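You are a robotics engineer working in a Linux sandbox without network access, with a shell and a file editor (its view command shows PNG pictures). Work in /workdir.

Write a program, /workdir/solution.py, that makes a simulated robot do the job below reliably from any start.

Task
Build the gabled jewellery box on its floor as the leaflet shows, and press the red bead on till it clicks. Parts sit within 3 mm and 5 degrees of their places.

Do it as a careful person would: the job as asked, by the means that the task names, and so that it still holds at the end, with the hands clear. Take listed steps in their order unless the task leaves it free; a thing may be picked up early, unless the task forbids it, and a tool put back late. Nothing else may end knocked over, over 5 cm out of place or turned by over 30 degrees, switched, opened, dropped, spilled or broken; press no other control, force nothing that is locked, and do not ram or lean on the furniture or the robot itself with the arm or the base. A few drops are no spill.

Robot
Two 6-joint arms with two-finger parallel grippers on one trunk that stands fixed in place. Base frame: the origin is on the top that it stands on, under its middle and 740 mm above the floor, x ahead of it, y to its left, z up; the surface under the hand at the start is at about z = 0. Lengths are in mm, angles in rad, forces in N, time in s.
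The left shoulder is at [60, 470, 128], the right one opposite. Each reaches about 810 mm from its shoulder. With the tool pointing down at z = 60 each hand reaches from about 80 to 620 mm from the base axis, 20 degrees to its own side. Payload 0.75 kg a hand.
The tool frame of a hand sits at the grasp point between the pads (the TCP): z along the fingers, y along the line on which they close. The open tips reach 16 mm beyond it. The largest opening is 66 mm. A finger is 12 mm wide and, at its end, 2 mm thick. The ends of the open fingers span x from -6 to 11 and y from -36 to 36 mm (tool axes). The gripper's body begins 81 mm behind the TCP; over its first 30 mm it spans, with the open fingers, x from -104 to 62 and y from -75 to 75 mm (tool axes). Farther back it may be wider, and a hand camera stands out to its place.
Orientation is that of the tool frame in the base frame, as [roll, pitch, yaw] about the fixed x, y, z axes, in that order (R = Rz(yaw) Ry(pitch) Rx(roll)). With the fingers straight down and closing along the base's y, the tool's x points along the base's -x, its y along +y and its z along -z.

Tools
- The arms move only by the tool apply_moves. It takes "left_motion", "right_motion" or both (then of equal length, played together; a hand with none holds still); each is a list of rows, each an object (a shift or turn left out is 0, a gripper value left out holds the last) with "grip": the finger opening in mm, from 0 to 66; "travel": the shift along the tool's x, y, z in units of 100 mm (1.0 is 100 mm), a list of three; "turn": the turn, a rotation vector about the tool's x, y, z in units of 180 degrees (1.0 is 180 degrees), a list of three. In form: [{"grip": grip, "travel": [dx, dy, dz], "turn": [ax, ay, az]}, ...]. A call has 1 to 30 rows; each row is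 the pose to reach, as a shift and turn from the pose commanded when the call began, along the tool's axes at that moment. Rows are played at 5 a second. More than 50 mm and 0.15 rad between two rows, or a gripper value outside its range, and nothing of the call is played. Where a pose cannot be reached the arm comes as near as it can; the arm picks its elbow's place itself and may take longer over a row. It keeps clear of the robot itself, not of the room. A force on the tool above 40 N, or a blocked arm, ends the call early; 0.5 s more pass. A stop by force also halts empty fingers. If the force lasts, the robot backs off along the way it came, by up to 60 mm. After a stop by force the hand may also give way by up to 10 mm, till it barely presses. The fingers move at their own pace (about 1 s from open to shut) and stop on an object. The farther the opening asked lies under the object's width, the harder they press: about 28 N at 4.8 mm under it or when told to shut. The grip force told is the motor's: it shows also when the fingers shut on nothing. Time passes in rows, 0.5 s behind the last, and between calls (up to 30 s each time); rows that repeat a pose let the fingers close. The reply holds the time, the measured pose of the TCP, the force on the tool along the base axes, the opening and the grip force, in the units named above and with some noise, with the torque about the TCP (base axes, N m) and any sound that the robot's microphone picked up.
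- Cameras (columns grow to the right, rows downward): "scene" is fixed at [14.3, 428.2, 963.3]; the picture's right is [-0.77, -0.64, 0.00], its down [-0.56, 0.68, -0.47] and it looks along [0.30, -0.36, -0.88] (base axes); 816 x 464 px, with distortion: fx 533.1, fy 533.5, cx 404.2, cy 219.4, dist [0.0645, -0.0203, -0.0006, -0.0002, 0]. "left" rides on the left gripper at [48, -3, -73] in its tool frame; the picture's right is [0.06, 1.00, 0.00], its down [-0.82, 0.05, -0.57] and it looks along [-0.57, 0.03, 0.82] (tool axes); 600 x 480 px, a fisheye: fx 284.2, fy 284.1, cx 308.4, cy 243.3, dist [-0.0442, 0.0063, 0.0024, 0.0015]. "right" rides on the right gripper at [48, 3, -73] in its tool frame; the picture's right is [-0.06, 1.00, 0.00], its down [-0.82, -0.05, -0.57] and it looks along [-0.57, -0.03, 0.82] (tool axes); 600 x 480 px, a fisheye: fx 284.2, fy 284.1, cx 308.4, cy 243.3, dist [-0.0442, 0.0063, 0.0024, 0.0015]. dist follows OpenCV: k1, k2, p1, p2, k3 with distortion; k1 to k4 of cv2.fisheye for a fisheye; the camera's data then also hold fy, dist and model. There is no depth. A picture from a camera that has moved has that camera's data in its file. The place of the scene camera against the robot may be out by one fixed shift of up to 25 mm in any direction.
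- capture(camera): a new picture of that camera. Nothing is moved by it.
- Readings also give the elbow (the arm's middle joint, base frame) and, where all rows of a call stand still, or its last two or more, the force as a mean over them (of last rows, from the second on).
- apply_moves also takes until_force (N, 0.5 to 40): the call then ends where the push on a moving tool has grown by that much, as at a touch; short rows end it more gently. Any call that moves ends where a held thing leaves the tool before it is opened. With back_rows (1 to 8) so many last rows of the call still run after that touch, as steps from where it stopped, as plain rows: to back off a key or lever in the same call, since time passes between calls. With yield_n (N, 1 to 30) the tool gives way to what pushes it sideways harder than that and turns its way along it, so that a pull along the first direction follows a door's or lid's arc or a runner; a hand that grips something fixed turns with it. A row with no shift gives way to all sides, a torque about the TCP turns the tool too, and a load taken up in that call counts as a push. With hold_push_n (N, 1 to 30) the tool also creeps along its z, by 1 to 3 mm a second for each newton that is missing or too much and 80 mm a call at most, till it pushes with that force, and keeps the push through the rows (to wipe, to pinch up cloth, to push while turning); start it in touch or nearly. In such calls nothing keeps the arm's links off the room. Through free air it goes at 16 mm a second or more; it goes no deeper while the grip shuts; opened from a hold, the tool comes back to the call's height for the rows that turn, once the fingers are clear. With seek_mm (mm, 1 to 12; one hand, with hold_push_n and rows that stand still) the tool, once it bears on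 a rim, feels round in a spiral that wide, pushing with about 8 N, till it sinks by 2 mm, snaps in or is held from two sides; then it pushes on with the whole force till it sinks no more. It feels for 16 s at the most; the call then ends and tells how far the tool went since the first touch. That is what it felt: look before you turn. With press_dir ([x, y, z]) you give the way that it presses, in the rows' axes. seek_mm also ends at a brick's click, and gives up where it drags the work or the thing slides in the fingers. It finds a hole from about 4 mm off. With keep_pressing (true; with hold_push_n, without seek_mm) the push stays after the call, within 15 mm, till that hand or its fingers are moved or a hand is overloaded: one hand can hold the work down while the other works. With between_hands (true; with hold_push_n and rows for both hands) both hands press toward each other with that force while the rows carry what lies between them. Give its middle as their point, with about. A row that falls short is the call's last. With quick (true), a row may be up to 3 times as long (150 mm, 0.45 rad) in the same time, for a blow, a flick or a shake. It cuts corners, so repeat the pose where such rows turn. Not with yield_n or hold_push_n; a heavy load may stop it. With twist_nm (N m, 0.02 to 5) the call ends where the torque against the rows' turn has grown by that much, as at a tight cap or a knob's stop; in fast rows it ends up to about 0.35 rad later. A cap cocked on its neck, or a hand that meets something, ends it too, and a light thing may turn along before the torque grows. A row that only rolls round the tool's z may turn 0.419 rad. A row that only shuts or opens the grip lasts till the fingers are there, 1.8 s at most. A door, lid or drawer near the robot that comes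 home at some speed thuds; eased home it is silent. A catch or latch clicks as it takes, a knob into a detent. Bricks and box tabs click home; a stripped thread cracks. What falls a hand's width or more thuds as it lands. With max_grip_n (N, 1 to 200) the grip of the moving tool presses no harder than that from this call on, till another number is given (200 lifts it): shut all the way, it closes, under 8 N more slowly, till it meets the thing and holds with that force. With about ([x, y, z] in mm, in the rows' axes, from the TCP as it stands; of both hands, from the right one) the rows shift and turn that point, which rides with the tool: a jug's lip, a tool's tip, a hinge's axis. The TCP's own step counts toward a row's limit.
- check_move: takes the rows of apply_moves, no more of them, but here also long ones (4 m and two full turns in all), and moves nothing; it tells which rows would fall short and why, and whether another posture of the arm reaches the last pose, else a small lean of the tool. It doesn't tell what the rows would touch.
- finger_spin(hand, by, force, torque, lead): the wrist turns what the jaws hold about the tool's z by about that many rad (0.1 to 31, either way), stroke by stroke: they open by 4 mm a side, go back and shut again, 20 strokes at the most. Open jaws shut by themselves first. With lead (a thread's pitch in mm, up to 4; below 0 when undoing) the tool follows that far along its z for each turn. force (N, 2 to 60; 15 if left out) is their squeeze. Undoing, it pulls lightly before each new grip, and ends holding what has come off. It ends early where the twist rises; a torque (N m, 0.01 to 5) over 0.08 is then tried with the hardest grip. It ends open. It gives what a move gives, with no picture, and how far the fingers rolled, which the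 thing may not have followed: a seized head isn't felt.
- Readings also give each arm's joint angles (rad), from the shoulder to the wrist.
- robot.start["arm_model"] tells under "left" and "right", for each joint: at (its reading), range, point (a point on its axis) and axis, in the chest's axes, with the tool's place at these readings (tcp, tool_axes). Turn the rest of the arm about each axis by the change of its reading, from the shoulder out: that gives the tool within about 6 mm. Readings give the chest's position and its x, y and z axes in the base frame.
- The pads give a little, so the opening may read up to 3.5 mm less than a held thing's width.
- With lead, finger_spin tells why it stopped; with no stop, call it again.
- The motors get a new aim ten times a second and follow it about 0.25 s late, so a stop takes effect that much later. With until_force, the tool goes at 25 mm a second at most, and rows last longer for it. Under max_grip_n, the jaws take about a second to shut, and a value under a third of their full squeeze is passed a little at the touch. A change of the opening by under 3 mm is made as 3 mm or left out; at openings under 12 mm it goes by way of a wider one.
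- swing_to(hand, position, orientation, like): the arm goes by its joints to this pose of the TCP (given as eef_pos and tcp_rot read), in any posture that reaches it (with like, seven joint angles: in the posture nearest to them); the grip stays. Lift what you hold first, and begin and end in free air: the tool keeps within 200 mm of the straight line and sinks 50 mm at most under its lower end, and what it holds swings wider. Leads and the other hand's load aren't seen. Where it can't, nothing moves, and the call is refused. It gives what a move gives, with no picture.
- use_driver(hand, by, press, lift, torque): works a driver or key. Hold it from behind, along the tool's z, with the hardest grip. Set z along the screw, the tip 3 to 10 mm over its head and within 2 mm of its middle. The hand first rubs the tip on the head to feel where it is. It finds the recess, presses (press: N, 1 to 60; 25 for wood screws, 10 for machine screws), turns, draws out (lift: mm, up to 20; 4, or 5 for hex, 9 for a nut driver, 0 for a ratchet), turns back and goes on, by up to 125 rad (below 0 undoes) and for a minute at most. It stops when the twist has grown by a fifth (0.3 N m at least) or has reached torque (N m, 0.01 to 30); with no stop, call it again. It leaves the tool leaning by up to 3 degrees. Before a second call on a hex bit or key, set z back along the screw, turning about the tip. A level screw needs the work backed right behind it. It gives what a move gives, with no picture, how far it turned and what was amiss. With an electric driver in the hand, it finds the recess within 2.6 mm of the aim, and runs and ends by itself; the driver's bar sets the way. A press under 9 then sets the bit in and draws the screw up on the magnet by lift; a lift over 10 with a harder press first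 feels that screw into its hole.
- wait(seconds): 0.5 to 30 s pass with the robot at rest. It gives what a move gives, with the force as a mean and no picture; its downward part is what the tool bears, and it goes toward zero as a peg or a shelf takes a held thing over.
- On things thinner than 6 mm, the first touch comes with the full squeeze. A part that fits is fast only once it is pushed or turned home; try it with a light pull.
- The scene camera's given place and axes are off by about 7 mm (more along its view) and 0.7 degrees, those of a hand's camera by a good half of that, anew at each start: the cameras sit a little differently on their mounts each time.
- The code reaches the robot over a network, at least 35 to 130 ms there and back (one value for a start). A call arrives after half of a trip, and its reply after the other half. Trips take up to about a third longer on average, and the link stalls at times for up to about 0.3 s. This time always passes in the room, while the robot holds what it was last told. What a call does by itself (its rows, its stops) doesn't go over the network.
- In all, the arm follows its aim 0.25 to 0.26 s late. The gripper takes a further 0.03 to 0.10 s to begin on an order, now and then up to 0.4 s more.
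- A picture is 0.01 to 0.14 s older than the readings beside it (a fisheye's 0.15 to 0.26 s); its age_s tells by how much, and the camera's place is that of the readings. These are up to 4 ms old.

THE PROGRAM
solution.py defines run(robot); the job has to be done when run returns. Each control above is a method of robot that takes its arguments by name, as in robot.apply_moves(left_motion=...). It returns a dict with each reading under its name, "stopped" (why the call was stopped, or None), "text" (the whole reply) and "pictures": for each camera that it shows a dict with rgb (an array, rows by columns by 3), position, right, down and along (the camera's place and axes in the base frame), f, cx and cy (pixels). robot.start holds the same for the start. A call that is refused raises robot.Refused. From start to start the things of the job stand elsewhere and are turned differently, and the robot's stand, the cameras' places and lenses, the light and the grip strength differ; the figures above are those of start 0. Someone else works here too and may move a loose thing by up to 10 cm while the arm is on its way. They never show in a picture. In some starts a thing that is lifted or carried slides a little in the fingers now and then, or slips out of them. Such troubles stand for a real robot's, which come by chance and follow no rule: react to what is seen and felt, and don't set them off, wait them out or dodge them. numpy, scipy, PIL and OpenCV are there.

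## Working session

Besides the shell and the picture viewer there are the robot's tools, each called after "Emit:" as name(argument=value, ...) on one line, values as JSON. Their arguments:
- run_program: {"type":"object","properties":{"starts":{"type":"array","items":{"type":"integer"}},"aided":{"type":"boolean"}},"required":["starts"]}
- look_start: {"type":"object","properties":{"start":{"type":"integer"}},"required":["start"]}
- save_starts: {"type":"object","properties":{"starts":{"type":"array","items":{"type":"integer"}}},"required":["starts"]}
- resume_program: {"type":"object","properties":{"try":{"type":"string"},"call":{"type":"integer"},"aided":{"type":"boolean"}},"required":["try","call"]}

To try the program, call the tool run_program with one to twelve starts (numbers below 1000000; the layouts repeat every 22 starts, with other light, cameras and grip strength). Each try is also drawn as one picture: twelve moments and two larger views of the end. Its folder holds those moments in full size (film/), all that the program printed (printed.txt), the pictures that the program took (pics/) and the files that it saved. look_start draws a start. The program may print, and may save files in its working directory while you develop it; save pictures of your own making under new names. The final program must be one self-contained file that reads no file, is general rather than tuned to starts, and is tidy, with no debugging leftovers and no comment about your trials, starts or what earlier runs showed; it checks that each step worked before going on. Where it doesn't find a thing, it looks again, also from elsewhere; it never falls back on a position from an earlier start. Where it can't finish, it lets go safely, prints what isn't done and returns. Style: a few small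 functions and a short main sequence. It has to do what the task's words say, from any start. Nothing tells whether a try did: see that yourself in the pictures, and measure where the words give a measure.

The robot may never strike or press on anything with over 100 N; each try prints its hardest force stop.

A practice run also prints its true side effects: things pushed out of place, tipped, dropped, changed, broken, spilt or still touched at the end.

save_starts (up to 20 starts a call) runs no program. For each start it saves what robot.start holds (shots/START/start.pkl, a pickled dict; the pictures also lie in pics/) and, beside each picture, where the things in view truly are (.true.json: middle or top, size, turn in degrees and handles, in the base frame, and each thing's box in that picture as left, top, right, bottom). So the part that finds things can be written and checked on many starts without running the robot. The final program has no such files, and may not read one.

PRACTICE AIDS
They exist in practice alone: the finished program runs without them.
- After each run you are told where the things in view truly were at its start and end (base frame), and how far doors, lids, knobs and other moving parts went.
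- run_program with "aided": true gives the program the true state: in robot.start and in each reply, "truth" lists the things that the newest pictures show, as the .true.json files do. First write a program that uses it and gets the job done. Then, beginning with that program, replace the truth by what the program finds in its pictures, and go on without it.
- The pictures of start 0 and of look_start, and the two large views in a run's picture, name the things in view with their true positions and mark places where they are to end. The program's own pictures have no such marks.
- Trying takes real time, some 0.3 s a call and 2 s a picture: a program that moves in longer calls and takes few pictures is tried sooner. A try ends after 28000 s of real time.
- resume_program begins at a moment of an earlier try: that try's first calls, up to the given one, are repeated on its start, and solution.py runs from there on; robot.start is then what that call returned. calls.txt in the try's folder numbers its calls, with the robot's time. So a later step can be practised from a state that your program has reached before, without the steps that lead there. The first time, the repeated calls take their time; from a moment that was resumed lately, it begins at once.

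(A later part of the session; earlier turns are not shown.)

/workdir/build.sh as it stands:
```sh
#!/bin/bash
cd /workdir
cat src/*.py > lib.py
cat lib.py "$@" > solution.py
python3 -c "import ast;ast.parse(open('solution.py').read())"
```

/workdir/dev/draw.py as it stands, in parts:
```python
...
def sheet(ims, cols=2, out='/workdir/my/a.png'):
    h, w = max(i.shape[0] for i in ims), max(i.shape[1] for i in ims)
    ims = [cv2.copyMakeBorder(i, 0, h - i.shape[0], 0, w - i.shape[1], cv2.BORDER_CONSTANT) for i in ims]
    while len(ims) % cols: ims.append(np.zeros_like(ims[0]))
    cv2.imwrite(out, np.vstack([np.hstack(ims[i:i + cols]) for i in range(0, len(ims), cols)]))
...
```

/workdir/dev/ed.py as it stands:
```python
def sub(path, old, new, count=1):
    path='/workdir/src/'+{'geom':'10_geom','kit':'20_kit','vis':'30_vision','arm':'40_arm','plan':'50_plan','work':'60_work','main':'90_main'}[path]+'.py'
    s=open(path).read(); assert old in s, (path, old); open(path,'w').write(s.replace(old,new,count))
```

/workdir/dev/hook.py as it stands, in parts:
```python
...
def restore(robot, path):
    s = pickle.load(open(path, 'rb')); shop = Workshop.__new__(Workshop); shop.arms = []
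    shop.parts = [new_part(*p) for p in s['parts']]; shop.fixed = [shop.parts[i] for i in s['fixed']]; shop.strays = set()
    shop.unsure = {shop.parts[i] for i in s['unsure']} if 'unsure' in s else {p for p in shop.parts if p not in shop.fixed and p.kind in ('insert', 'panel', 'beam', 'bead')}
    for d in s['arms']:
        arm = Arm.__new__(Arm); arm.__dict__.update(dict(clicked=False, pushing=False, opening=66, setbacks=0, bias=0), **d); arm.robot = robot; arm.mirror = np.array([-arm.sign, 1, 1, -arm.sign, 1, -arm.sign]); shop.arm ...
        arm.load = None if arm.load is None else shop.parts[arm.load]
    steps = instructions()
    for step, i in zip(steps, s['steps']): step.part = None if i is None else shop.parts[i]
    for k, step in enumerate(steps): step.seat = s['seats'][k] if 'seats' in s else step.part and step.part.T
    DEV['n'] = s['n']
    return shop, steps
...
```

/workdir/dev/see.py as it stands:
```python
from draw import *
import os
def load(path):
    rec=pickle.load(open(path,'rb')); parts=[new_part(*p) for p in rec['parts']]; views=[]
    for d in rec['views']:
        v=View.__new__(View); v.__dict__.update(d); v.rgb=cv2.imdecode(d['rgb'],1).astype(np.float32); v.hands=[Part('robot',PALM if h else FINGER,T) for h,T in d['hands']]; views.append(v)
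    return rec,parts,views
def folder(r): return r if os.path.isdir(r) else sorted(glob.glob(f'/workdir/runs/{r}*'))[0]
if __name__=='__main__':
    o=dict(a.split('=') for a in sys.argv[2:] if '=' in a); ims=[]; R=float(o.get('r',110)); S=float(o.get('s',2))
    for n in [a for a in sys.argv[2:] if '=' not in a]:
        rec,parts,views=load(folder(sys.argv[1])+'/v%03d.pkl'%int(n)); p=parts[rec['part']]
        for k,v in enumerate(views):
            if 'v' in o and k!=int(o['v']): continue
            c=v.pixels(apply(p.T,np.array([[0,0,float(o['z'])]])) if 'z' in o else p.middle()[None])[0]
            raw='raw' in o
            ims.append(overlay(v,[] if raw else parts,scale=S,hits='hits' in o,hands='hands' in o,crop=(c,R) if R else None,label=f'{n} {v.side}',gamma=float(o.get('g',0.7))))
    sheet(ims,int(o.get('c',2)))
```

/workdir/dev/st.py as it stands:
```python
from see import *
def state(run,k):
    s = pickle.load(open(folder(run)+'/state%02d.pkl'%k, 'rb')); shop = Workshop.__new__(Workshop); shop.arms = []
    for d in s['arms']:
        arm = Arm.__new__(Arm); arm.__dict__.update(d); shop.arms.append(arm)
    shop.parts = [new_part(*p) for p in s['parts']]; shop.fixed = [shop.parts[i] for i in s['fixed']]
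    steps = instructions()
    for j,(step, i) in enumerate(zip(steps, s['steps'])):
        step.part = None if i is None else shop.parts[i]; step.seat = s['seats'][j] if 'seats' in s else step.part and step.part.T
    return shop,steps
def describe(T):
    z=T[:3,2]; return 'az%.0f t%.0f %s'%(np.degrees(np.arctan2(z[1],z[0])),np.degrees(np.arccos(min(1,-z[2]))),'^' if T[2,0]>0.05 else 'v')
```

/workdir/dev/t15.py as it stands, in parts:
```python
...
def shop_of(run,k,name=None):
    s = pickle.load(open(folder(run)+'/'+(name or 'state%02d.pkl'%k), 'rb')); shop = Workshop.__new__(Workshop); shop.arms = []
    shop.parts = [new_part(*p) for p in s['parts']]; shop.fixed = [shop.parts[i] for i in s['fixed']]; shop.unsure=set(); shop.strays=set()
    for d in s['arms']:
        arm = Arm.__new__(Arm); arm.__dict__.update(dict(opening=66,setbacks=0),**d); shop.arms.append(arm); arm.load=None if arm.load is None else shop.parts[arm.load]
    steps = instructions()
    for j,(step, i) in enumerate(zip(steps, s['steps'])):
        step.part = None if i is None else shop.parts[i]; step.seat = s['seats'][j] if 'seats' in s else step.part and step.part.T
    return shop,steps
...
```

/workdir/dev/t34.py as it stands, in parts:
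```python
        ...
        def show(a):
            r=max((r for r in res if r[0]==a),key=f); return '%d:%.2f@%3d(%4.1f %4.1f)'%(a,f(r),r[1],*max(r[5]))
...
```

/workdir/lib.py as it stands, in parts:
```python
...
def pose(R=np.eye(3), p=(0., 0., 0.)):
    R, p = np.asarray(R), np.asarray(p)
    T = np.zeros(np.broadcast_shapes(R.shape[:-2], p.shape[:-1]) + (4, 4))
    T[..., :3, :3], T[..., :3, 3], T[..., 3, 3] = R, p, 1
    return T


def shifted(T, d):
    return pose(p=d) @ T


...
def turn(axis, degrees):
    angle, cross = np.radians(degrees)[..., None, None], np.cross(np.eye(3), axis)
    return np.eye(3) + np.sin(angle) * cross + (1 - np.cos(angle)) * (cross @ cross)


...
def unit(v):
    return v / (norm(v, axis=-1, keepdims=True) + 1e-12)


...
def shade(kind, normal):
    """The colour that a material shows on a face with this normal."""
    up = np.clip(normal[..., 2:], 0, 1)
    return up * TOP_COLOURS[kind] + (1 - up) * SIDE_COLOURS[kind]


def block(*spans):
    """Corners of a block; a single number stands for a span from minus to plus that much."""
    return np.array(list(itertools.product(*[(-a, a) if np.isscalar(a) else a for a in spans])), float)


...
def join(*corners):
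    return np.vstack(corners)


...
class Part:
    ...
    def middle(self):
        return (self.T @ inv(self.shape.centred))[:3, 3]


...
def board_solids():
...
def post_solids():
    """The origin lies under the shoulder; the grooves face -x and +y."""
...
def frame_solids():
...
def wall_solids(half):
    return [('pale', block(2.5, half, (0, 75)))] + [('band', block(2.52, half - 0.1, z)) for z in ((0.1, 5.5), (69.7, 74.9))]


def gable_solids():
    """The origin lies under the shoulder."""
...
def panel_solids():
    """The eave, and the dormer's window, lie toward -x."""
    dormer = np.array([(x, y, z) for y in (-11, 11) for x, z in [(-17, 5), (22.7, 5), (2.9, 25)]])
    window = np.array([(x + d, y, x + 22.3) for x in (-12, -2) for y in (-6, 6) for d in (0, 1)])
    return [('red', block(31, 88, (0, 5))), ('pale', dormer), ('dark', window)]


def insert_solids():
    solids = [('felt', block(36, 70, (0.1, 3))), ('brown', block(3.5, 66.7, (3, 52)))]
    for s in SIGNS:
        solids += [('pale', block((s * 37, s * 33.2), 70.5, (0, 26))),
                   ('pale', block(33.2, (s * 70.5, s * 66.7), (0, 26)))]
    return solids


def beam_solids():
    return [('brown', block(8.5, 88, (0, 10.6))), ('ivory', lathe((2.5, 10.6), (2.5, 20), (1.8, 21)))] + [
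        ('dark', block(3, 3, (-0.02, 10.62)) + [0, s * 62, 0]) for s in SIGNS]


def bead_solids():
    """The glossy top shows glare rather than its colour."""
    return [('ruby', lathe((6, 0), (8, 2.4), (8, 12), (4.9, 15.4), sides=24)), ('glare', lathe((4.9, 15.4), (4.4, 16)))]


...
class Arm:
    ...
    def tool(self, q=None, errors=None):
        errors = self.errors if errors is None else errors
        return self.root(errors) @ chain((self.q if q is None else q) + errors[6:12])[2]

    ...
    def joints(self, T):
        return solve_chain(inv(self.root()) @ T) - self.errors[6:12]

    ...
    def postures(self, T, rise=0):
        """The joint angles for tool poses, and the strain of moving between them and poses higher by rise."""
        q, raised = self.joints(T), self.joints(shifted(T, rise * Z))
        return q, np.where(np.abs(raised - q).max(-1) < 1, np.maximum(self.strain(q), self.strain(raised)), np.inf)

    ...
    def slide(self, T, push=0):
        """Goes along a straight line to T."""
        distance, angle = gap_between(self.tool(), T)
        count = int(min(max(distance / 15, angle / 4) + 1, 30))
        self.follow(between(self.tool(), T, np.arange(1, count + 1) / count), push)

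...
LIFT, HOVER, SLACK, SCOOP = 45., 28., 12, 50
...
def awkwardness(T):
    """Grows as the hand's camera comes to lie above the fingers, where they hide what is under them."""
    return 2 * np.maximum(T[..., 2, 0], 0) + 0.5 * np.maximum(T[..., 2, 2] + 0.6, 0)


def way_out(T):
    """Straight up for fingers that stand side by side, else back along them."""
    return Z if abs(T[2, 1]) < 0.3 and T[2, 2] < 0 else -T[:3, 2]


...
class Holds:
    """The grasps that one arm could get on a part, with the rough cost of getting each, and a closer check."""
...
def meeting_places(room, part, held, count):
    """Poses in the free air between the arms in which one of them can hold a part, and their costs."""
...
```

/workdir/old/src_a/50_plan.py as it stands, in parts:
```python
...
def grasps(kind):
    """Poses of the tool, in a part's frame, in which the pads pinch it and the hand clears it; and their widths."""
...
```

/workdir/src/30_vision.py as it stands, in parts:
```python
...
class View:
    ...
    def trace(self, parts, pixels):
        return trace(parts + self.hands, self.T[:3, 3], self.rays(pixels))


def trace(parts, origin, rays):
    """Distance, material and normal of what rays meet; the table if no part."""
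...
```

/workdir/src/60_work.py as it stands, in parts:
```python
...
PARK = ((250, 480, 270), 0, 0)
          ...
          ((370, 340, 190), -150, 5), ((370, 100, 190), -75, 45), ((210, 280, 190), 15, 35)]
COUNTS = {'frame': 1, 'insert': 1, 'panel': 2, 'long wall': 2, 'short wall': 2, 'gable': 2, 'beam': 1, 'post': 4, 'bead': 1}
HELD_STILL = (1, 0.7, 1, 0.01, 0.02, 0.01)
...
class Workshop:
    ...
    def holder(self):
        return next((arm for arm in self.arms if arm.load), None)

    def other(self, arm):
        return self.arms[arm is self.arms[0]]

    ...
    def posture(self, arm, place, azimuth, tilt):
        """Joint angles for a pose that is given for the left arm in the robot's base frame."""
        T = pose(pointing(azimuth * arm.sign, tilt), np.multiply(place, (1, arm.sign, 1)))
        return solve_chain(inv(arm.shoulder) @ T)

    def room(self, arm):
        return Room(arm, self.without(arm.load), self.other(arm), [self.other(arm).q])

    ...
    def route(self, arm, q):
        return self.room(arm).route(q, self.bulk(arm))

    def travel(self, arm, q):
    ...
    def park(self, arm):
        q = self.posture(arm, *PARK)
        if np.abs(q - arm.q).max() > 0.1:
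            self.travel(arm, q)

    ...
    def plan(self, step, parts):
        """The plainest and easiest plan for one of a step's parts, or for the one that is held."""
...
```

```bash
cd /workdir/dev && export OMP_NUM_THREADS=1 && python3 see.py 045_start18 35 36 38 r=150 s=1.6 c=3 hands=1
```

```text
(no output)
```

View /workdir/my/a.png

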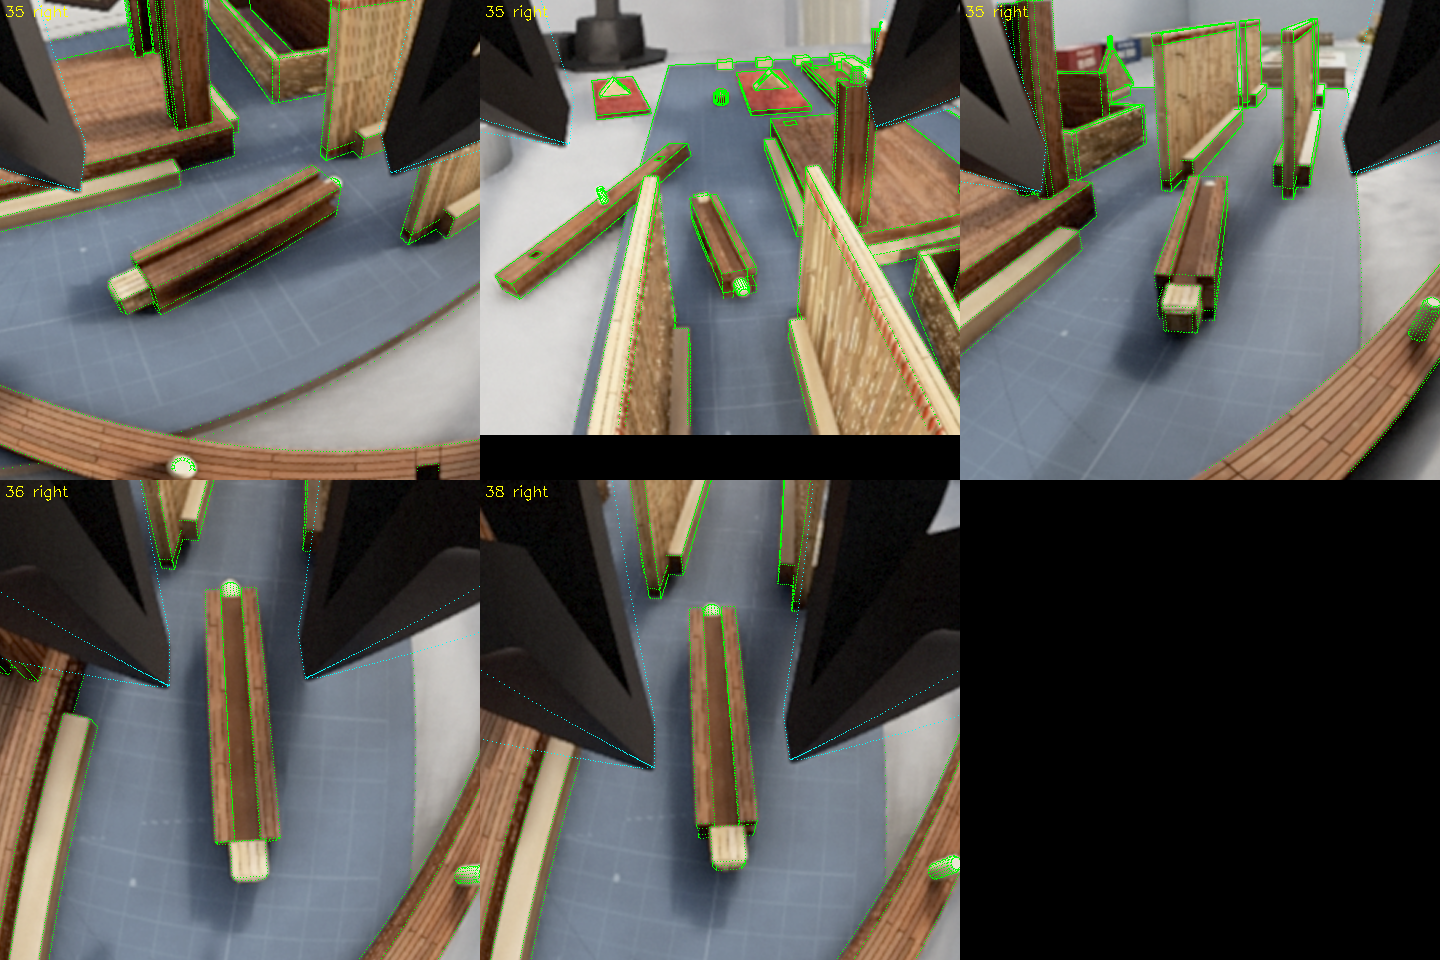

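```bash
cd /workdir/dev && cat > /tmp/e.py <<'E'
from ed import sub
sub('kit',"block((-24, 33), (2.5, 36), (-85, -58))","block((-24, 33), (2.5, 43), (-85, -58))")
sub('kit',"block((-30, 32), 72, (-120, -81))","block((-30, 32), 75, (-120, -79))")
sub('arm',"self.load, self.grasp, self.opening, self.setbacks = None, None, 66, 0","self.load, self.grasp, self.opening, self.setbacks, self.tries = None, None, 66, 0, []")
sub('plan','''    starts = part.T @ grasps.start
    q, strain = room.arm.postures(starts, LIFT)
    return Holds(room, part, grasps, strain + 0.1 * awkwardness(starts),
''','''    """How an arm could take a part that lies somewhere. A pose that it has tried before counts as worse."""
    starts = part.T @ grasps.start
    q, strain = room.arm.postures(starts, LIFT)
    again = sum(np.exp(-(((starts - T) * [2, 2, 2, 0.05]) ** 2).sum((1, 2))) for T in room.arm.tries)
    return Holds(room, part, grasps, strain + 0.1 * awkwardness(starts) + 2 * again,
''')
sub('work','''        T = part.T @ grasp.start
        arm.slide(shifted(T, 14 * way))
''','''        T = part.T @ grasp.start
        arm.tries.append(T)
        arm.slide(shifted(T, 14 * way))
''')
E
PYTHONPATH=. python3 /tmp/e.py; sed -i 's/dict(opening=66,setbacks=0)/dict(opening=66,setbacks=0,tries=[])/' t15.py; sed -i 's/setbacks=0, bias=0)/setbacks=0, bias=0, tries=[])/' hook.py; cd ..; ./build.sh; SKIP="shift|sink|bear" W=190 dev/lg 045_start16 3 3 | head -50
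```

```text
322 STEP 3 post
322 PLAN hold post left from [47 195 28] az-21 t0 pad [0 0 24] SCOOP 0  cost 3.75 cpu 301
324 grip l 50.0 gap 50.6 moved [0.7 0.1 2.5][-0.2 -0.2 -0.1]
328 v030 q0.30 d0.2/0.3  0.69/0.4
329 slide l miss [-0.6 -2.3 0.5][-0.2 0.1 -0.4] F [1 -1 2] gap 50.6
330 slide l miss [-0.7 1.8 -0.6][0.1 -0.2 -0.1] F [0 -2 5] gap 50.6
331 grip l 0 gap 33.1 moved [1.0 0.7 -0.0][-0.1 0.1 0.6]
332 grip l 50.0 gap 49.9 moved [1.6 1.0 0.1][-0.2 -0.2 0.1]
333 slide l miss [0.5 0.6 -0.8][0.7 0.4 0.1] F [0 1 -3] gap 50.2
333 TROUBLE Lost('the post is not where it was') take <- carry_out [66 207 80] [-89 -405 270]
334 grip l 66 gap 66.1 moved [1.2 -1.1 2.5][-0.4 -0.5 0.0]
344 v031 INSPECT q0.66 [48.1 195.4 28.2] up [0.00 -1.00 -0.00] gain [2177 1874 989 1293 1549 1858 983 674] cpu 320
344 PLAN hold post left from [48 195 28] az121 t0 pad [0 0 10] SCOOP 0  cost 3.66 cpu 322
345 grip l 50.0 gap 50.0 moved [-0.2 1.1 1.0][0.1 -0.3 -0.1]
349 v032 q0.29 d0.6/0.6  0.69/0.6
350 slide l miss [0.7 -0.4 0.8][0.1 -0.1 -0.0] F [1 -2 3] gap 50.0
351 slide l miss [-0.9 1.1 -1.0][0.1 -0.1 -0.1] F [-0 -1 5] gap 49.9
352 grip l 0 gap 32.0 moved [-0.4 -0.8 0.2][-0.4 0.3 0.6]
353 grip l 50.0 gap 49.5 moved [-0.5 0.1 0.1][0.0 0.1 -0.1]
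354 slide l miss [0.8 -0.2 0.8][0.0 -0.2 -0.0] F [-0 -0 -3] gap 50.0
354 TROUBLE Lost('the post is not where it was') take <- carry_out [65 217 82] [-90 -405 270]
355 grip l 66 gap 66.1 moved [0.1 0.2 0.8][-0.1 -0.1 0.0]
365 v033 INSPECT q0.78 [58.9 193.1 28.4] up [-0.02 -1.00 -0.01] gain [3159 2912 1990 2238 2649 2903 1992 1738] cpu 336
365 PLAN hold post left from [59 193 28] az8 t1 pad [0 0 10] SCOOP 0  cost 3.60 cpu 340
366 grip l 50.0 gap 50.0 moved [-2.1 -1.2 0.6][-0.3 0.0 -0.8]
370 v034 q-1.00 d0.0/0.0  0.49/0.6
370 TROUBLE Lost('the post is not where it was') locate <- locate <- reach_for <- take <- carry_out [78 218 84] [-90 -405 270]
371 grip l 66 gap 66.1 moved [-0.8 0.9 -0.1][0.3 0.2 0.1]
383 v035 INSPECT q0.66 [59.0 193.1 27.9] up [-0.04 -1.00 -0.01] gain [2856 2597 2050 2308 2319 2596 2055 1779] cpu 359
383 PLAN hold post left from [59 193 28] az-91 t20 pad [0 0 10] SCOOP 0  cost 3.78 cpu 362
384 grip l 50.0 gap 50.0 moved [1.9 -0.4 -1.7][-0.3 -0.3 0.2]
387 v036 q0.43 d0.6/4.4  0.58/0.7
388 slide l miss [1.0 1.5 0.2][0.1 0.1 0.1] F [0 0 2] gap 50.0
389 slide l miss [0.4 1.3 2.0][-0.3 -0.0 0.3] F [1 0 4] gap 50.0
390 grip l 0 gap 32.0 moved [-2.1 -1.7 -0.2][-0.1 0.2 -0.2]
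391 grip l 50.0 gap 49.9 moved [1.8 0.4 0.0][0.2 -0.3 0.2]
392 slide l miss [-1.1 1.4 -1.6][0.5 0.1 -0.4] F [0 0 -4] gap 50.0
392 TROUBLE Lost('the post is not where it was') take <- carry_out [77 220 82] [-90 -405 270]
393 grip l 66 gap 66.1 moved [0.1 -1.1 2.8][-0.5 -0.2 0.0]
404 v037 INSPECT q0.70 [59.1 191.6 28.2] up [-0.03 -1.00 -0.00] gain [2451 2164 1809 2096 1926 2207 1848 1567] cpu 384
404 PLAN hold post left from [59 192 28] az-1 t2 pad [0 0 10] SCOOP 0  cost 3.69 cpu 389
405 grip l 50.0 gap 50.0 moved [1.9 -1.3 -1.2][-0.3 -0.4 0.1]
408 v038 q-1.00 d0.0/0.0  0.36/0.8
408 TROUBLE Lost('the post is not where it was') locate <- locate <- reach_for <- take <- carry_out [79 217 84] [-90 -405 270]
409 grip l 66 gap 66.1 moved [-0.3 0.1 -0.1][-0.0 -0.0 0.1]
419 v039 INSPECT q0.72 [58.9 191.7 28.2] up [-0.04 -1.00 -0.01] gain [2975 2857 2239 2357 2642 2757 2138 2023] cpu 405
419 PLAN hold post left from [59 192 28] az-1 t2 pad [0 0 10] SCOOP 0  cost 3.71 cpu 410
420 grip l 50.0 gap 50.0 moved [0.7 -2.1 -2.3][-0.2 -0.2 -0.0]
423 v040 q-1.00 d0.0/0.0  0.57/0.8
423 TROUBLE Lost('the post is not where it was') locate <- locate <- reach_for <- take <- carry_out [78 217 84] [-90 -405 270]
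```

```bash
cd /workdir/dev && cat t16.py t42.py draw.py; python3 -c "import mujoco" ; python3 -c "import matplotlib; print(matplotlib.__version__)"; grep -h "DROP\|^ *[0-9]* *[0-9]* found" ../runs/04[35]*/log.txt | cut -c1-150 | grep -A1 DROP | grep -v "^--" | sed -E 's/^ *[0-9]+ +[0-9]+ //; s/ of [0-9] swings.*//; s/ missing \[\]//; s/cpu.*//' | paste - - | cut -c1-160
```

```text
"""plan-only recovery: t16.py RUN STEP N"""
from t15 import *
rng=np.random.default_rng(int(sys.argv[4]) if len(sys.argv)>4 else 0); k=int(sys.argv[2]); V=len(sys.argv)>5
LASTQ=[]; _r=Room.route
def route(self,goal,load):
    r=_r(self,goal,load); a=self.arm
    if r is None: LASTQ.append([(q.round(2),[round(t.query(P)[0].min()) for P in (apply(a.tool(q),load),a.forearm(q)) for t in (self.things,self.robot,self.own_base)]) for q in (a.q,goal)])
    return r
Room.route=route
def lay(shop,part):
    room=Room(shop.arms[0],shop.without(part))
    while True:
        A=attitudes(part.kind); R=turn(Z,rng.uniform(0,360))@A[rng.integers(len(A))]
        if part.kind in PLATES and rng.random()<.5: R=turn(X,180)@R
        lo,hi=(-330,0) if part.kind in PLATES else (-250,350)
        T=pose(R,(rng.uniform(-200,90),rng.uniform(lo,hi),0))@pose(p=-(part.shape.low+part.shape.high)/2); P=apply(T,part.shape.points); g=ground(P)
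        if np.ptp(g)>0 or g.max()>12: continue
        T=shifted(T,(g-P[:,2]).max()*Z); P=apply(T,part.shape.points); P=P[P[:,2]>g.max()+3]
        if room.things.query(P)[0].min()>2.6: return T
for trial in range(int(sys.argv[3])):
    shop,steps=shop_of(sys.argv[1],k); step=steps[k]
    for a in shop.arms: a.q=shop.posture(a,*PARK); a.gap=66; a.swing=lambda q,a=a: setattr(a,'q',q)
    part=[p for p in shop.parts if p.kind==step.kind and p not in shop.fixed][0]; part.T=lay(shop,part); t=time.time(); out=[]
    line=f'{part.kind} {part.middle().round()} up {part.T[2,:3].round(1)}:'
    try:
      for it in range(7):
        p=shop.plan(step,[part]); out.append(show(p,shop) if V else p.purpose+('H' if p.meeting is not None else 'S' if p.grasp.opening==SCOOP else '')+p.arm.side[0]+' %.1f'%p.cost); arm,giver=p.arm,shop.holder()
        if not arm.load:
            shop.park(arm if giver else shop.other(arm))
            if giver: shop.travel(giver,giver.joints(p.meeting@giver.grasp))
            T=part.T@p.grasp.start; way=-T[:3,2] if giver else way_out(T); arm.gap=p.grasp.opening; shop.travel(arm,arm.joints(shifted(T,LIFT*way)))
            if p.purpose=='drag': part.T=p.goal; arm.q=arm.joints(shifted(p.goal@p.grasp.held,LIFT*Z)); continue
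            arm.load,arm.grasp,arm.gap,arm.opening=part,p.grasp.held,p.grasp.width,p.grasp.width+SLACK
            arm.q=arm.joints(T if giver else shifted(T,(LIFT+30*(p.grasp.opening==SCOOP))*Z)); part.T=arm.tool()@inv(arm.grasp)
            if giver: giver.load=None; giver.q=giver.joints(giver.tool()@pose(p=-LIFT*Z))
        shop.park(shop.other(arm))
        if p.purpose=='seat': shop.travel(arm,arm.joints(shifted(p.goal,(step.depth+HOVER)*Z)@arm.grasp)); break
        if p.purpose=="put down": shop.travel(arm,arm.joints(shifted(p.goal,LIFT*Z)@arm.grasp)); arm.load=None; part.T=p.goal
        else: shop.travel(arm,arm.joints(meeting_places(shop.room(arm),part,arm.grasp,40)[0][0]@arm.grasp))
    except Trouble as e: import traceback; out.append('!! '+str(e)+str([f.lineno for f in traceback.extract_tb(e.__traceback__)][:1])); pickle.dump(LASTQ,open('/tmp/q.pkl','wb')); print(LASTQ[-1:])
    print(line,(' | ' if not V else '\n    ').join(out),'%.0fs'%(time.time()-t),flush=True)
"""carry routes: t42.py RUN.. ; draws top and side view"""
from t15 import *
ims=[]
for run in sys.argv[1:]:
    top=np.full((900,560,3),255,np.uint8); side=np.full((900,400,3),255,np.uint8)
    f=lambda p:(int(300+p[0]),int(450-p[1])); g=lambda p:(int(20+p[2]),int(450-p[1]))
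    cv2.rectangle(top,f((-165,420)),f((135,-420)),(0,0,0)); cv2.rectangle(top,f((-56,95)),f((56,-95)),(0,0,0))
    for z in (0,100,200,300): cv2.line(side,g((0,450,z)),g((0,-450,z)),(200,200,200))
    for k in range(16):
        shop,steps=shop_of(run,k); step=steps[k]
        parts=[p for p in shop.parts if p.kind==step.kind and p not in shop.fixed]
        for a in shop.arms: a.q=shop.posture(a,*PARK); a.gap=66
        p=shop.plan(step,parts); arm=p.arm; part=p.part
        arm.load,arm.grasp,arm.gap=part,p.grasp.held,p.grasp.width; arm.q=arm.joints(shifted(part.T@arm.grasp,LIFT*Z))
        goal=arm.joints(shifted(p.goal,(step.depth+HOVER if p.purpose=='seat' else LIFT)*Z)@arm.grasp); t=time.time()
        r=shop.route(arm,goal); t=time.time()-t; qs=[arm.q]+r
        Q=np.vstack([np.linspace(a,b,20) for a,b in zip(qs,qs[1:])]); P=(arm.tool(Q)@inv(arm.grasp)@inv(part.shape.centred))[:,:3,3]
        col=tuple(int(c) for c in cv2.applyColorMap(np.uint8([[k*16]]),cv2.COLORMAP_HSV)[0,0]*0.8)
        for a,b in zip(P,P[1:]): cv2.line(top,f(a),f(b),col,2); cv2.line(side,g(a),g(b),col,2)
        cv2.putText(top,str(k),f(P[0]),0,0.5,col,1)
        print(k,step.kind[:5],len(r),'z%.0f/%.0f x%.0f..%.0f L%.0f %.1fs;'%(P[:,2].mean(),P[:,2].max(),P[:,0].min(),P[:,0].max(),norm(np.diff(P,axis=0),axis=1).sum(),t),end=' ')
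    print(); ims.append(cv2.resize(np.hstack([top,side]),None,fx=.6,fy=.6,interpolation=cv2.INTER_AREA))
sheet(ims,2)
import pickle, json, glob, sys, time
sys.path.insert(0, '/workdir')
from lib import *
np.set_printoptions(precision=2, suppress=True, linewidth=200)
def overlay(view, parts, scale=1.4, hits=True, hands=True, gamma=0.8, crop=None, label=''):
    im = cv2.resize((255 * (np.clip(view.rgb[:, :, ::-1], 0, 255) / 255.) ** gamma).astype(np.uint8), None, fx=scale, fy=scale, interpolation=cv2.INTER_CUBIC)
    for p in parts + (view.hands if hands else []):
        sh = p.shape; A, B = sh.corners[sh.edges[:, 0]], sh.corners[sh.edges[:, 1]]
        n = np.clip(norm(B - A, axis=1) / 0.8, 2, 300).astype(int); e = np.repeat(np.arange(len(n)), n); fr = (np.arange(len(e)) - np.repeat(np.cumsum(n) - n, n) + 0.5) / n[e]
        W = apply(p.T, A[e] + fr[:, None] * (B - A)[e]); uv = view.pixels(W); ok = view.shows(uv); W = W[ok]; uv = uv[ok]
        if not len(W): continue
        d = norm(W - view.T[:3, 3], axis=1)
        vis = trace(parts + view.hands, view.T[:3, 3], unit(W - view.T[:3, 3]))[0] > d - 0.3
        u = ((uv[vis] + 0.5) * scale - 0.5).round().astype(int); im[u[:, 1], u[:, 0]] = (255, 255, 0) if p.kind == 'robot' else (0, 255, 0)
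    if hits and hasattr(view, 'edges') and 'found' in view.edges:
        for h, g in zip(view.edges['found'], view.edges['good']):
            cv2.circle(im, tuple(((h + 0.5) * scale - 0.5).round().astype(int).tolist()), 1, (255, 0, 255) if g else (0, 0, 255), -1)
    if crop is not None:
        c, r = (np.array(crop[0]) * scale).astype(int), int(crop[1] * scale)
        im = cv2.copyMakeBorder(im, r, r, r, r, cv2.BORDER_CONSTANT); c = np.clip(c, 0, np.array(im.shape[1::-1]) - 2 * r); im = im[c[1]:c[1] + 2 * r, c[0]:c[0] + 2 * r]
    im = im[::-1, ::-1].copy()
    cv2.putText(im, label, (4, 16), 0, 0.5, (0, 255, 255), 1)
    return im
def sheet(ims, cols=2, out='/workdir/my/a.png'):
    h, w = max(i.shape[0] for i in ims), max(i.shape[1] for i in ims)
    ims = [cv2.copyMakeBorder(i, 0, h - i.shape[0], 0, w - i.shape[1], cv2.BORDER_CONSTANT) for i in ims]
    while len(ims) % cols: ims.append(np.zeros_like(ims[0]))
    cv2.imwrite(out, np.vstack([np.hstack(ims[i:i + cols]) for i in range(0, len(ims), cols)]))
def truth(s):
    return json.load(open(f'/workdir/shots/{s}/pics/000_scene.true.json'))['things']
DROP post at [-11 141 106]	found 3 post[16 111 31][0.1 -1.0 0.3] 
DROP long wall at [-101 -74 145]	found 51 long wall[-101 -69 49][0.0 -0.0 1.0] 
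DROP insert at [11 -166 155]	found 101 insert[16 -174 42][0.1 0.0 1.0] 
DROP post at [-2 198 100]	found 27 post[48 161 27][0.0 -1.0 -0.0] 
DROP long wall at [10 -125 141]	found 40 long wall[10 -143 59][-0.0 -0.1 1.0] 
DROP insert at [17 -40 166]	found 98 insert[5 -20 90][0.0 0.6 0.8] 
DROP gable at [7 -274 90]	found 133 gable[8 -274 45][-0.0 0.0 1.0] 
DROP panel at [-117 219 106]	found 161 panel[-116 219 25][-0.0 0.0 1.0] 
DROP bead at [-120 136 87]	found 219 bead[-118 136 20][-0.0 -0.0 1.0] 
DROP post at [-13 261 96]	found 20 post[5 247 32][-0.1 -1.0 0.2] 
DROP long wall at [-106 -43 154]	found 54 long wall[-130 -31 27][-1.0 -0.1 -0.0] beam[-169 -56 20][-1.0 0.0 -0.0] 
DROP frame at [15 187 156]	found 397 frame[22 188 42][0.2 0.1 1.0] 
DROP gable at [19 -298 82]	found 417 gable[19 -298 45][0.0 -0.0 1.0] 
DROP panel at [-50 229 73]	found 431 panel[-50 231 25][-0.0 -0.0 1.0] 
DROP bead at [-51 41 200]	found 463 post[-93 90 28][1.0 0.0 -0.2] bead[-196 -37 9][0.0 0.0 1.0] 
DROP post at [-88 320 104]	found 3 post[-87 269 20][1.0 0.0 -0.0] 
DROP long wall at [-119 -174 113]	found 53 long wall[-118 -173 49][-0.0 -0.0 1.0] 
DROP post at [9 282 100]	found 19 post[54 243 28][-0.0 -1.0 0.0] 
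DROP post at [-11 223 104]	found 18  missing ['post'] 
DROP post at [-74 -12 102]	found 10 post[-109 -75 20][1.0 0.0 -0.0] 
DROP long wall at [22 -116 177]	found 49 long wall[-2 -80 49][-0.9 -0.1 -0.4] 
DROP post at [39 329 109]	found 27 post[-17 413 23][0.9 0.0 -0.4] 
DROP long wall at [34 -69 175]	found 41 long wall[-86 13 27][-1.0 0.1 0.0] Traceback (most recent call last):
  File "<string>", line 1, in <module>
    import matplotlib; print(matplotlib.__version__)
    ^^^^^^^^^^^^^^^^^
ModuleNotFoundError: No module named 'matplotlib'
```

```bash
python3 -c "import mujoco; print(mujoco.__version__)"
```

```text
3.10.0
```

```bash
cd /workdir
cd dev && cat > phys.py <<'E'
"""my own rigid-body model of the kit, for resting poses of dropped parts"""
from t15 import *
import mujoco
SOLIDS={'board':board_solids(),'post':post_solids(),'frame':frame_solids(),'long wall':wall_solids(75)[:1],'short wall':wall_solids(36)[:1],'gable':gable_solids(),'panel':panel_solids()[:2],'insert':insert_solids(),'beam':beam_solids(),'bead':bead_solids(),
        'leaflet':[('paper', join(block((0, 150), 212, (0,)), block((150,), 212, (268,))))]}
def _xml(parts,free):
    assets,bodies=[],[]
    for kind,solids in SOLIDS.items():
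        for i,(m,c) in enumerate(solids):
            if m!='dark': assets.append(f'<mesh name="{kind}{i}" vertex="{" ".join("%.5f"%v for v in (c/1000).ravel())}"/>')
    for p in parts:
        q=Rotation.from_matrix(p.T[:3,:3]).as_quat()[[3,0,1,2]]
        g=''.join(f'<geom type="mesh" mesh="{p.kind}{i}"/>' for i,(m,c) in enumerate(SOLIDS[p.kind]) if m!='dark')
        bodies.append(f'<body pos="{" ".join(map(str,p.T[:3,3]/1000))}" quat="{" ".join(map(str,q))}">{"<freejoint/>" if p in free else ""}{g}</body>')
    return f'<mujoco><option timestep="0.001" cone="elliptic"/><default><geom density="600" friction="0.5 0.005 0.0005" condim="4" solref="0.004 1"/></default><asset>{"".join(assets)}</asset><worldbody><geom type="plane" size="2 2 1"/>{"".join(bodies)}</worldbody></mujoco>'
def fall(parts,part,v=np.zeros(3),w=np.zeros(3),seconds=2):
    m=mujoco.MjModel.from_xml_string(_xml(parts,[part])); d=mujoco.MjData(m); d.qvel[:3]=v/1000; d.qvel[3:6]=w
    mujoco.mj_step(m,d,int(seconds*1000))
    return pose(Rotation.from_quat(d.qpos[[4,5,6,3]]).as_matrix(),d.qpos[:3]*1000)
def render(parts,target,az=200,el=50,span=300,n=300,mark=None,label=''):
    R=turn(Z,az)@turn(Y,90-el); eye=target+R@(700*Z); u=(np.arange(n)-n/2)/n*span/700
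    rays=unit(np.stack([*np.meshgrid(u,u)[::-1],-np.ones((n,n))],-1).reshape(-1,3))@R.T
    d,k,nm=trace(parts,eye,rays); c=shade(k,nm)*(0.8+0.2*nm[:,:1])
    if mark is not None: c[trace([mark],eye,rays)[0]<=d+1e-6]*=[0.6,1.15,0.6]
    d=d.reshape(n,n); c=c.reshape(n,n,3); c[np.abs(cv2.Laplacian(d,-1))>3]*=0.4
    im=np.ascontiguousarray(np.clip(c[...,::-1]*1.15,0,255).astype(np.uint8)); cv2.putText(im,label,(3,14),0,0.45,(0,255,255),1); return im
E
cat > t52.py <<'E'
"""drops along the real routes -> drops.pkl"""
from phys import *
rng=np.random.default_rng(int(sys.argv[1])); out=[]
for run in sys.argv[2:]:
    for k in range(16):
        shop,steps=shop_of(run,k); step=steps[k]
        parts=[p for p in shop.parts if p.kind==step.kind and p not in shop.fixed]
        for a in shop.arms: a.q=shop.posture(a,*PARK); a.gap=66
        p=shop.plan(step,parts); arm=p.arm; part=p.part
        arm.load,arm.grasp,arm.gap=part,p.grasp.held,p.grasp.width; arm.q=arm.joints(shifted(part.T@arm.grasp,LIFT*Z))
        if p.goal is None: continue
        goal=arm.joints(shifted(p.goal,(step.depth+HOVER if p.purpose=='seat' else LIFT)*Z)@arm.grasp)
        r=shop.route(arm,goal)
        if r is None: print('no route',run,k); continue
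        qs=[arm.q]+r; Q=np.vstack([np.linspace(a,b,20) for a,b in zip(qs,qs[1:])]); T=arm.tool(Q)@inv(arm.grasp)
        s=np.r_[0,np.cumsum(norm(np.diff(T[:,:3,3],axis=0),axis=1))]
        for j in range(3):
            i=min(np.searchsorted(s,rng.uniform(0.03,1)*s[-1]),len(s)-1); part.T=T[i]
            v=unit(T[i,:3,3]-T[max(i-2,0),:3,3])*rng.uniform(0,300)
            out.append(dict(run=run,k=k,i=shop.parts.index(part),start=T[i],T=fall(shop.parts,part,v,rng.normal(0,2,3))))
pickle.dump(out,open(f'drops{sys.argv[1]}.pkl','wb')); print(len(out))
E
export OMP_NUM_THREADS=1; (time timeout 560 python3 t52.py 1 044_start27 044_start28 044_start29 ) 2>&1 | tail -5 & (timeout 560 python3 t52.py 2 044_start30 044_start31 044_start32) 2>&1 | tail -5; wait
```

```text
    p=shop.plan(step,parts); arm=p.arm; part=p.part
  File "/workdir/lib.py", line 2066, in plan
    raise Lost(parts[0], 'is out of reach')
               ~~~~~^^^
IndexError: list index out of range
144

real	1m8.098s
user	1m5.795s
sys	0m0.331s
```

```bash
cd /workdir/dev && sed -i 's/        p=shop.plan(step,parts); arm/        if not parts: continue\n        p=shop.plan(step,parts); arm/' t52.py && cat > t53.py <<'E'
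"""plan-only recovery of modelled drops: t53.py FILE [i,j,.. | k=4,5]"""
from phys import *
D=pickle.load(open(sys.argv[1],'rb')); sel=sys.argv[2] if len(sys.argv)>2 else ''
which=[i for i,d in enumerate(D) if d['k'] in eval(sel[2:]+',')] if sel.startswith('k=') else eval('['+sel+']') if sel else range(len(D))
V=len(sys.argv)>3
def setup(d):
    shop,steps=shop_of(d['run'],d['k']); step=steps[d['k']]
    for a in shop.arms: a.q=shop.posture(a,*PARK); a.gap=66; a.swing=lambda q,a=a: setattr(a,'q',q)
    part=shop.parts[d['i']]; part.T=d['T']; return shop,step,part
if __name__=='__main__':
  for n in which:
    shop,step,part=setup(D[n]); t=time.time(); out=[]
    line=f'{n} {part.kind} {part.middle().round()} up {part.T[2,:3].round(1)}:'
    try:
      for it in range(8):
        p=shop.plan(step,[part]); out.append(show(p,shop) if V else p.purpose+('H' if p.meeting is not None else 'S' if p.grasp.opening==SCOOP else '')+p.arm.side[0]+' %.1f'%p.cost); arm,giver=p.arm,shop.holder()
        if not arm.load:
            shop.park(arm if giver else shop.other(arm))
            if giver: shop.travel(giver,giver.joints(p.meeting@giver.grasp))
            T=part.T@p.grasp.start; way=-T[:3,2] if giver else way_out(T); arm.gap=p.grasp.opening; shop.travel(arm,arm.joints(shifted(T,LIFT*way))); arm.tries.append(T)
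            if p.purpose=='press': break
            if p.purpose=='drag': part.T=shifted(p.goal,2*Z); part.T=fall(shop.parts,part,seconds=1); arm.q=arm.joints(shifted(p.goal@p.grasp.held,LIFT*Z)); continue
            arm.load,arm.grasp,arm.gap,arm.opening=part,p.grasp.held,p.grasp.width,p.grasp.width+SLACK
            arm.q=arm.joints(T if giver else shifted(T,(LIFT+30*(p.grasp.opening==SCOOP))*Z)); part.T=arm.tool()@inv(arm.grasp)
            if giver: giver.load=None; giver.q=giver.joints(giver.tool()@pose(p=-LIFT*Z))
        shop.park(shop.other(arm))
        if p.purpose=='seat': shop.travel(arm,arm.joints(shifted(p.goal,(step.depth+HOVER)*Z)@arm.grasp)); break
        if p.purpose=="put down": shop.travel(arm,arm.joints(shifted(p.goal,LIFT*Z)@arm.grasp)); arm.load=None; part.T=p.goal; part.T=fall(shop.parts,part,seconds=1)
        else: shop.travel(arm,arm.joints(meeting_places(shop.room(arm),part,arm.grasp,40)[0][0]@arm.grasp))
      else: out.append('!! endless')
    except Trouble as e: out.append('!! '+str(e))
    print(line,(' | ' if not V else '\n    ').join(out),'%.0fs'%(time.time()-t),flush=True)
E
export OMP_NUM_THREADS=1; (timeout 570 python3 t53.py drops1.pkl > /tmp/r1.txt 2>&1 &  (python3 t52.py 2 044_start30 044_start31 044_start32; timeout 490 python3 t53.py drops2.pkl > /tmp/r2.txt 2>&1); wait); wc -l /tmp/r?.txt; grep -h '!!' /tmp/r1.txt; echo; grep -h '!!' /tmp/r2.txt
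```

```text
141
  102 /tmp/r1.txt
   72 /tmp/r2.txt
  174 total
12 long wall [ -83. -203.   25.] up [ 1. -0. -0.]: !! the long wall is out of reach 2s
20 short wall [  -9. -120.   25.] up [-1.  -0.1  0.2]: !! the short wall is out of reach 2s
22 short wall [ -69. -314.   23.] up [-1.  -0.2 -0. ]: holdSr 3.9 | holdHl 1.2 | !! no clear way for the left arm 22s
23 short wall [ -70. -260.   25.] up [1. 0. 0.]: !! the short wall is out of reach 1s
30 gable [ -37. -128.   15.] up [ 1. -0.  0.]: !! the gable is out of reach 9s
42 beam [-82.  -7.  21.] up [ 1.  0. -0.]: !! the beam is out of reach 2s
46 bead [-434.  -72.    8.] up [ 1.  0. -0.]: !! the bead is out of reach 2s
47 bead [-109.  449.    9.] up [ 0.3 -0.7 -0.7]: !! the bead is out of reach 1s
62 long wall [50. 16. 31.] up [ 1. -0. -0.]: !! the long wall is out of reach 1s
68 short wall [ -10. -193.   32.] up [ 0.9 -0.1  0.4]: !! the short wall is out of reach 3s
69 short wall [ -83. -248.   26.] up [ 1.  0. -0.]: !! the short wall is out of reach 2s
70 short wall [ -12. -171.   34.] up [-0.9 -0.2  0.4]: !! the short wall is out of reach 2s
71 short wall [ -25. -175.   30.] up [ 0.9 -0.3 -0.1]: !! the short wall is out of reach 2s
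81 gable [  13. -143.   15.] up [-1.  0.  0.]: !! the gable is out of reach 1s
93 bead [-271.  -95.    8.] up [-0.7 -0.7 -0. ]: !! the bead is out of reach 2s
94 bead [155.  43.   8.] up [-0.4 -0.9 -0. ]: !! the bead is out of reach 1s
95 bead [-137.   21.   20.] up [ 0.1  1.  -0. ]: !! the bead is out of reach 2s

0 post [-48. 195.  25.] up [-1.  0. -0.]: holdl 0.5 | holdHr 2.1 | seatHl 1.0 | !! no clear way for the left arm 17s
12 long wall [ -78. -219.   26.] up [ 1.  0. -0.]: !! the long wall is out of reach 3s
14 long wall [87.  1. 23.] up [-1.   0.  -0.2]: !! the long wall is out of reach 1s
17 long wall [ -81. -177.   26.] up [-1. -0.  0.]: !! the long wall is out of reach 3s
18 short wall [ -95. -189.   26.] up [ 1. -0. -0.]: !! the short wall is out of reach 5s
46 bead [-114.  292.   20.] up [ 1.  -0.1 -0. ]: !! the bead is out of reach 2s
63 long wall [-75. -94.  44.] up [-0.6 -0.   0.8]: holdr 1.9 | !! no clear way for the right arm 2s
66 short wall [  -0. -271.   15.] up [-1. -0. -0.]: !! the short wall is out of reach 3s
70 short wall [ -93. -280.   23.] up [ 1.   0.1 -0.1]: holdSr 5.3 | holdHl 1.3 | !! no clear way for the left arm 14s
71 short wall [  70. -105.   45.] up [-0.4  0.9 -0. ]: holdr 1.2 | holdHl 1.3 | !! no clear way for the left arm 17s
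```

```bash
cd /workdir/dev && export OMP_NUM_THREADS=1 && cat > t54.py <<'E'
"""pictures of modelled drops: t54.py FILE:i,j FILE:k"""
from phys import *
ims=[]
for a in sys.argv[1:]:
    f,ns=a.split(':'); D=pickle.load(open(f'drops{f}.pkl','rb'))
    for n in eval('['+ns+']'):
        d=D[n]; shop,steps=shop_of(d['run'],d['k']); part=shop.parts[d['i']]; part.T=d['T']
        ims.append(render(shop.parts,part.middle(),az=190,el=62,span=330,n=260,mark=part,label=f'{f}:{n} {part.kind}'))
sheet(ims,6)
E
python3 t54.py 1:12,20,23,30,42,46,47,62,68,69,70,71,81,93,94,95 2:12,14,17,18,46,63,66; (nohup python3 t53.py drops1.pkl '*range(102,144)' >> /tmp/r1.txt 2>&1 &) ; (nohup python3 t53.py drops2.pkl '*range(72,141)' >> /tmp/r2.txt 2>&1 &)
```

```text
(no output)
```

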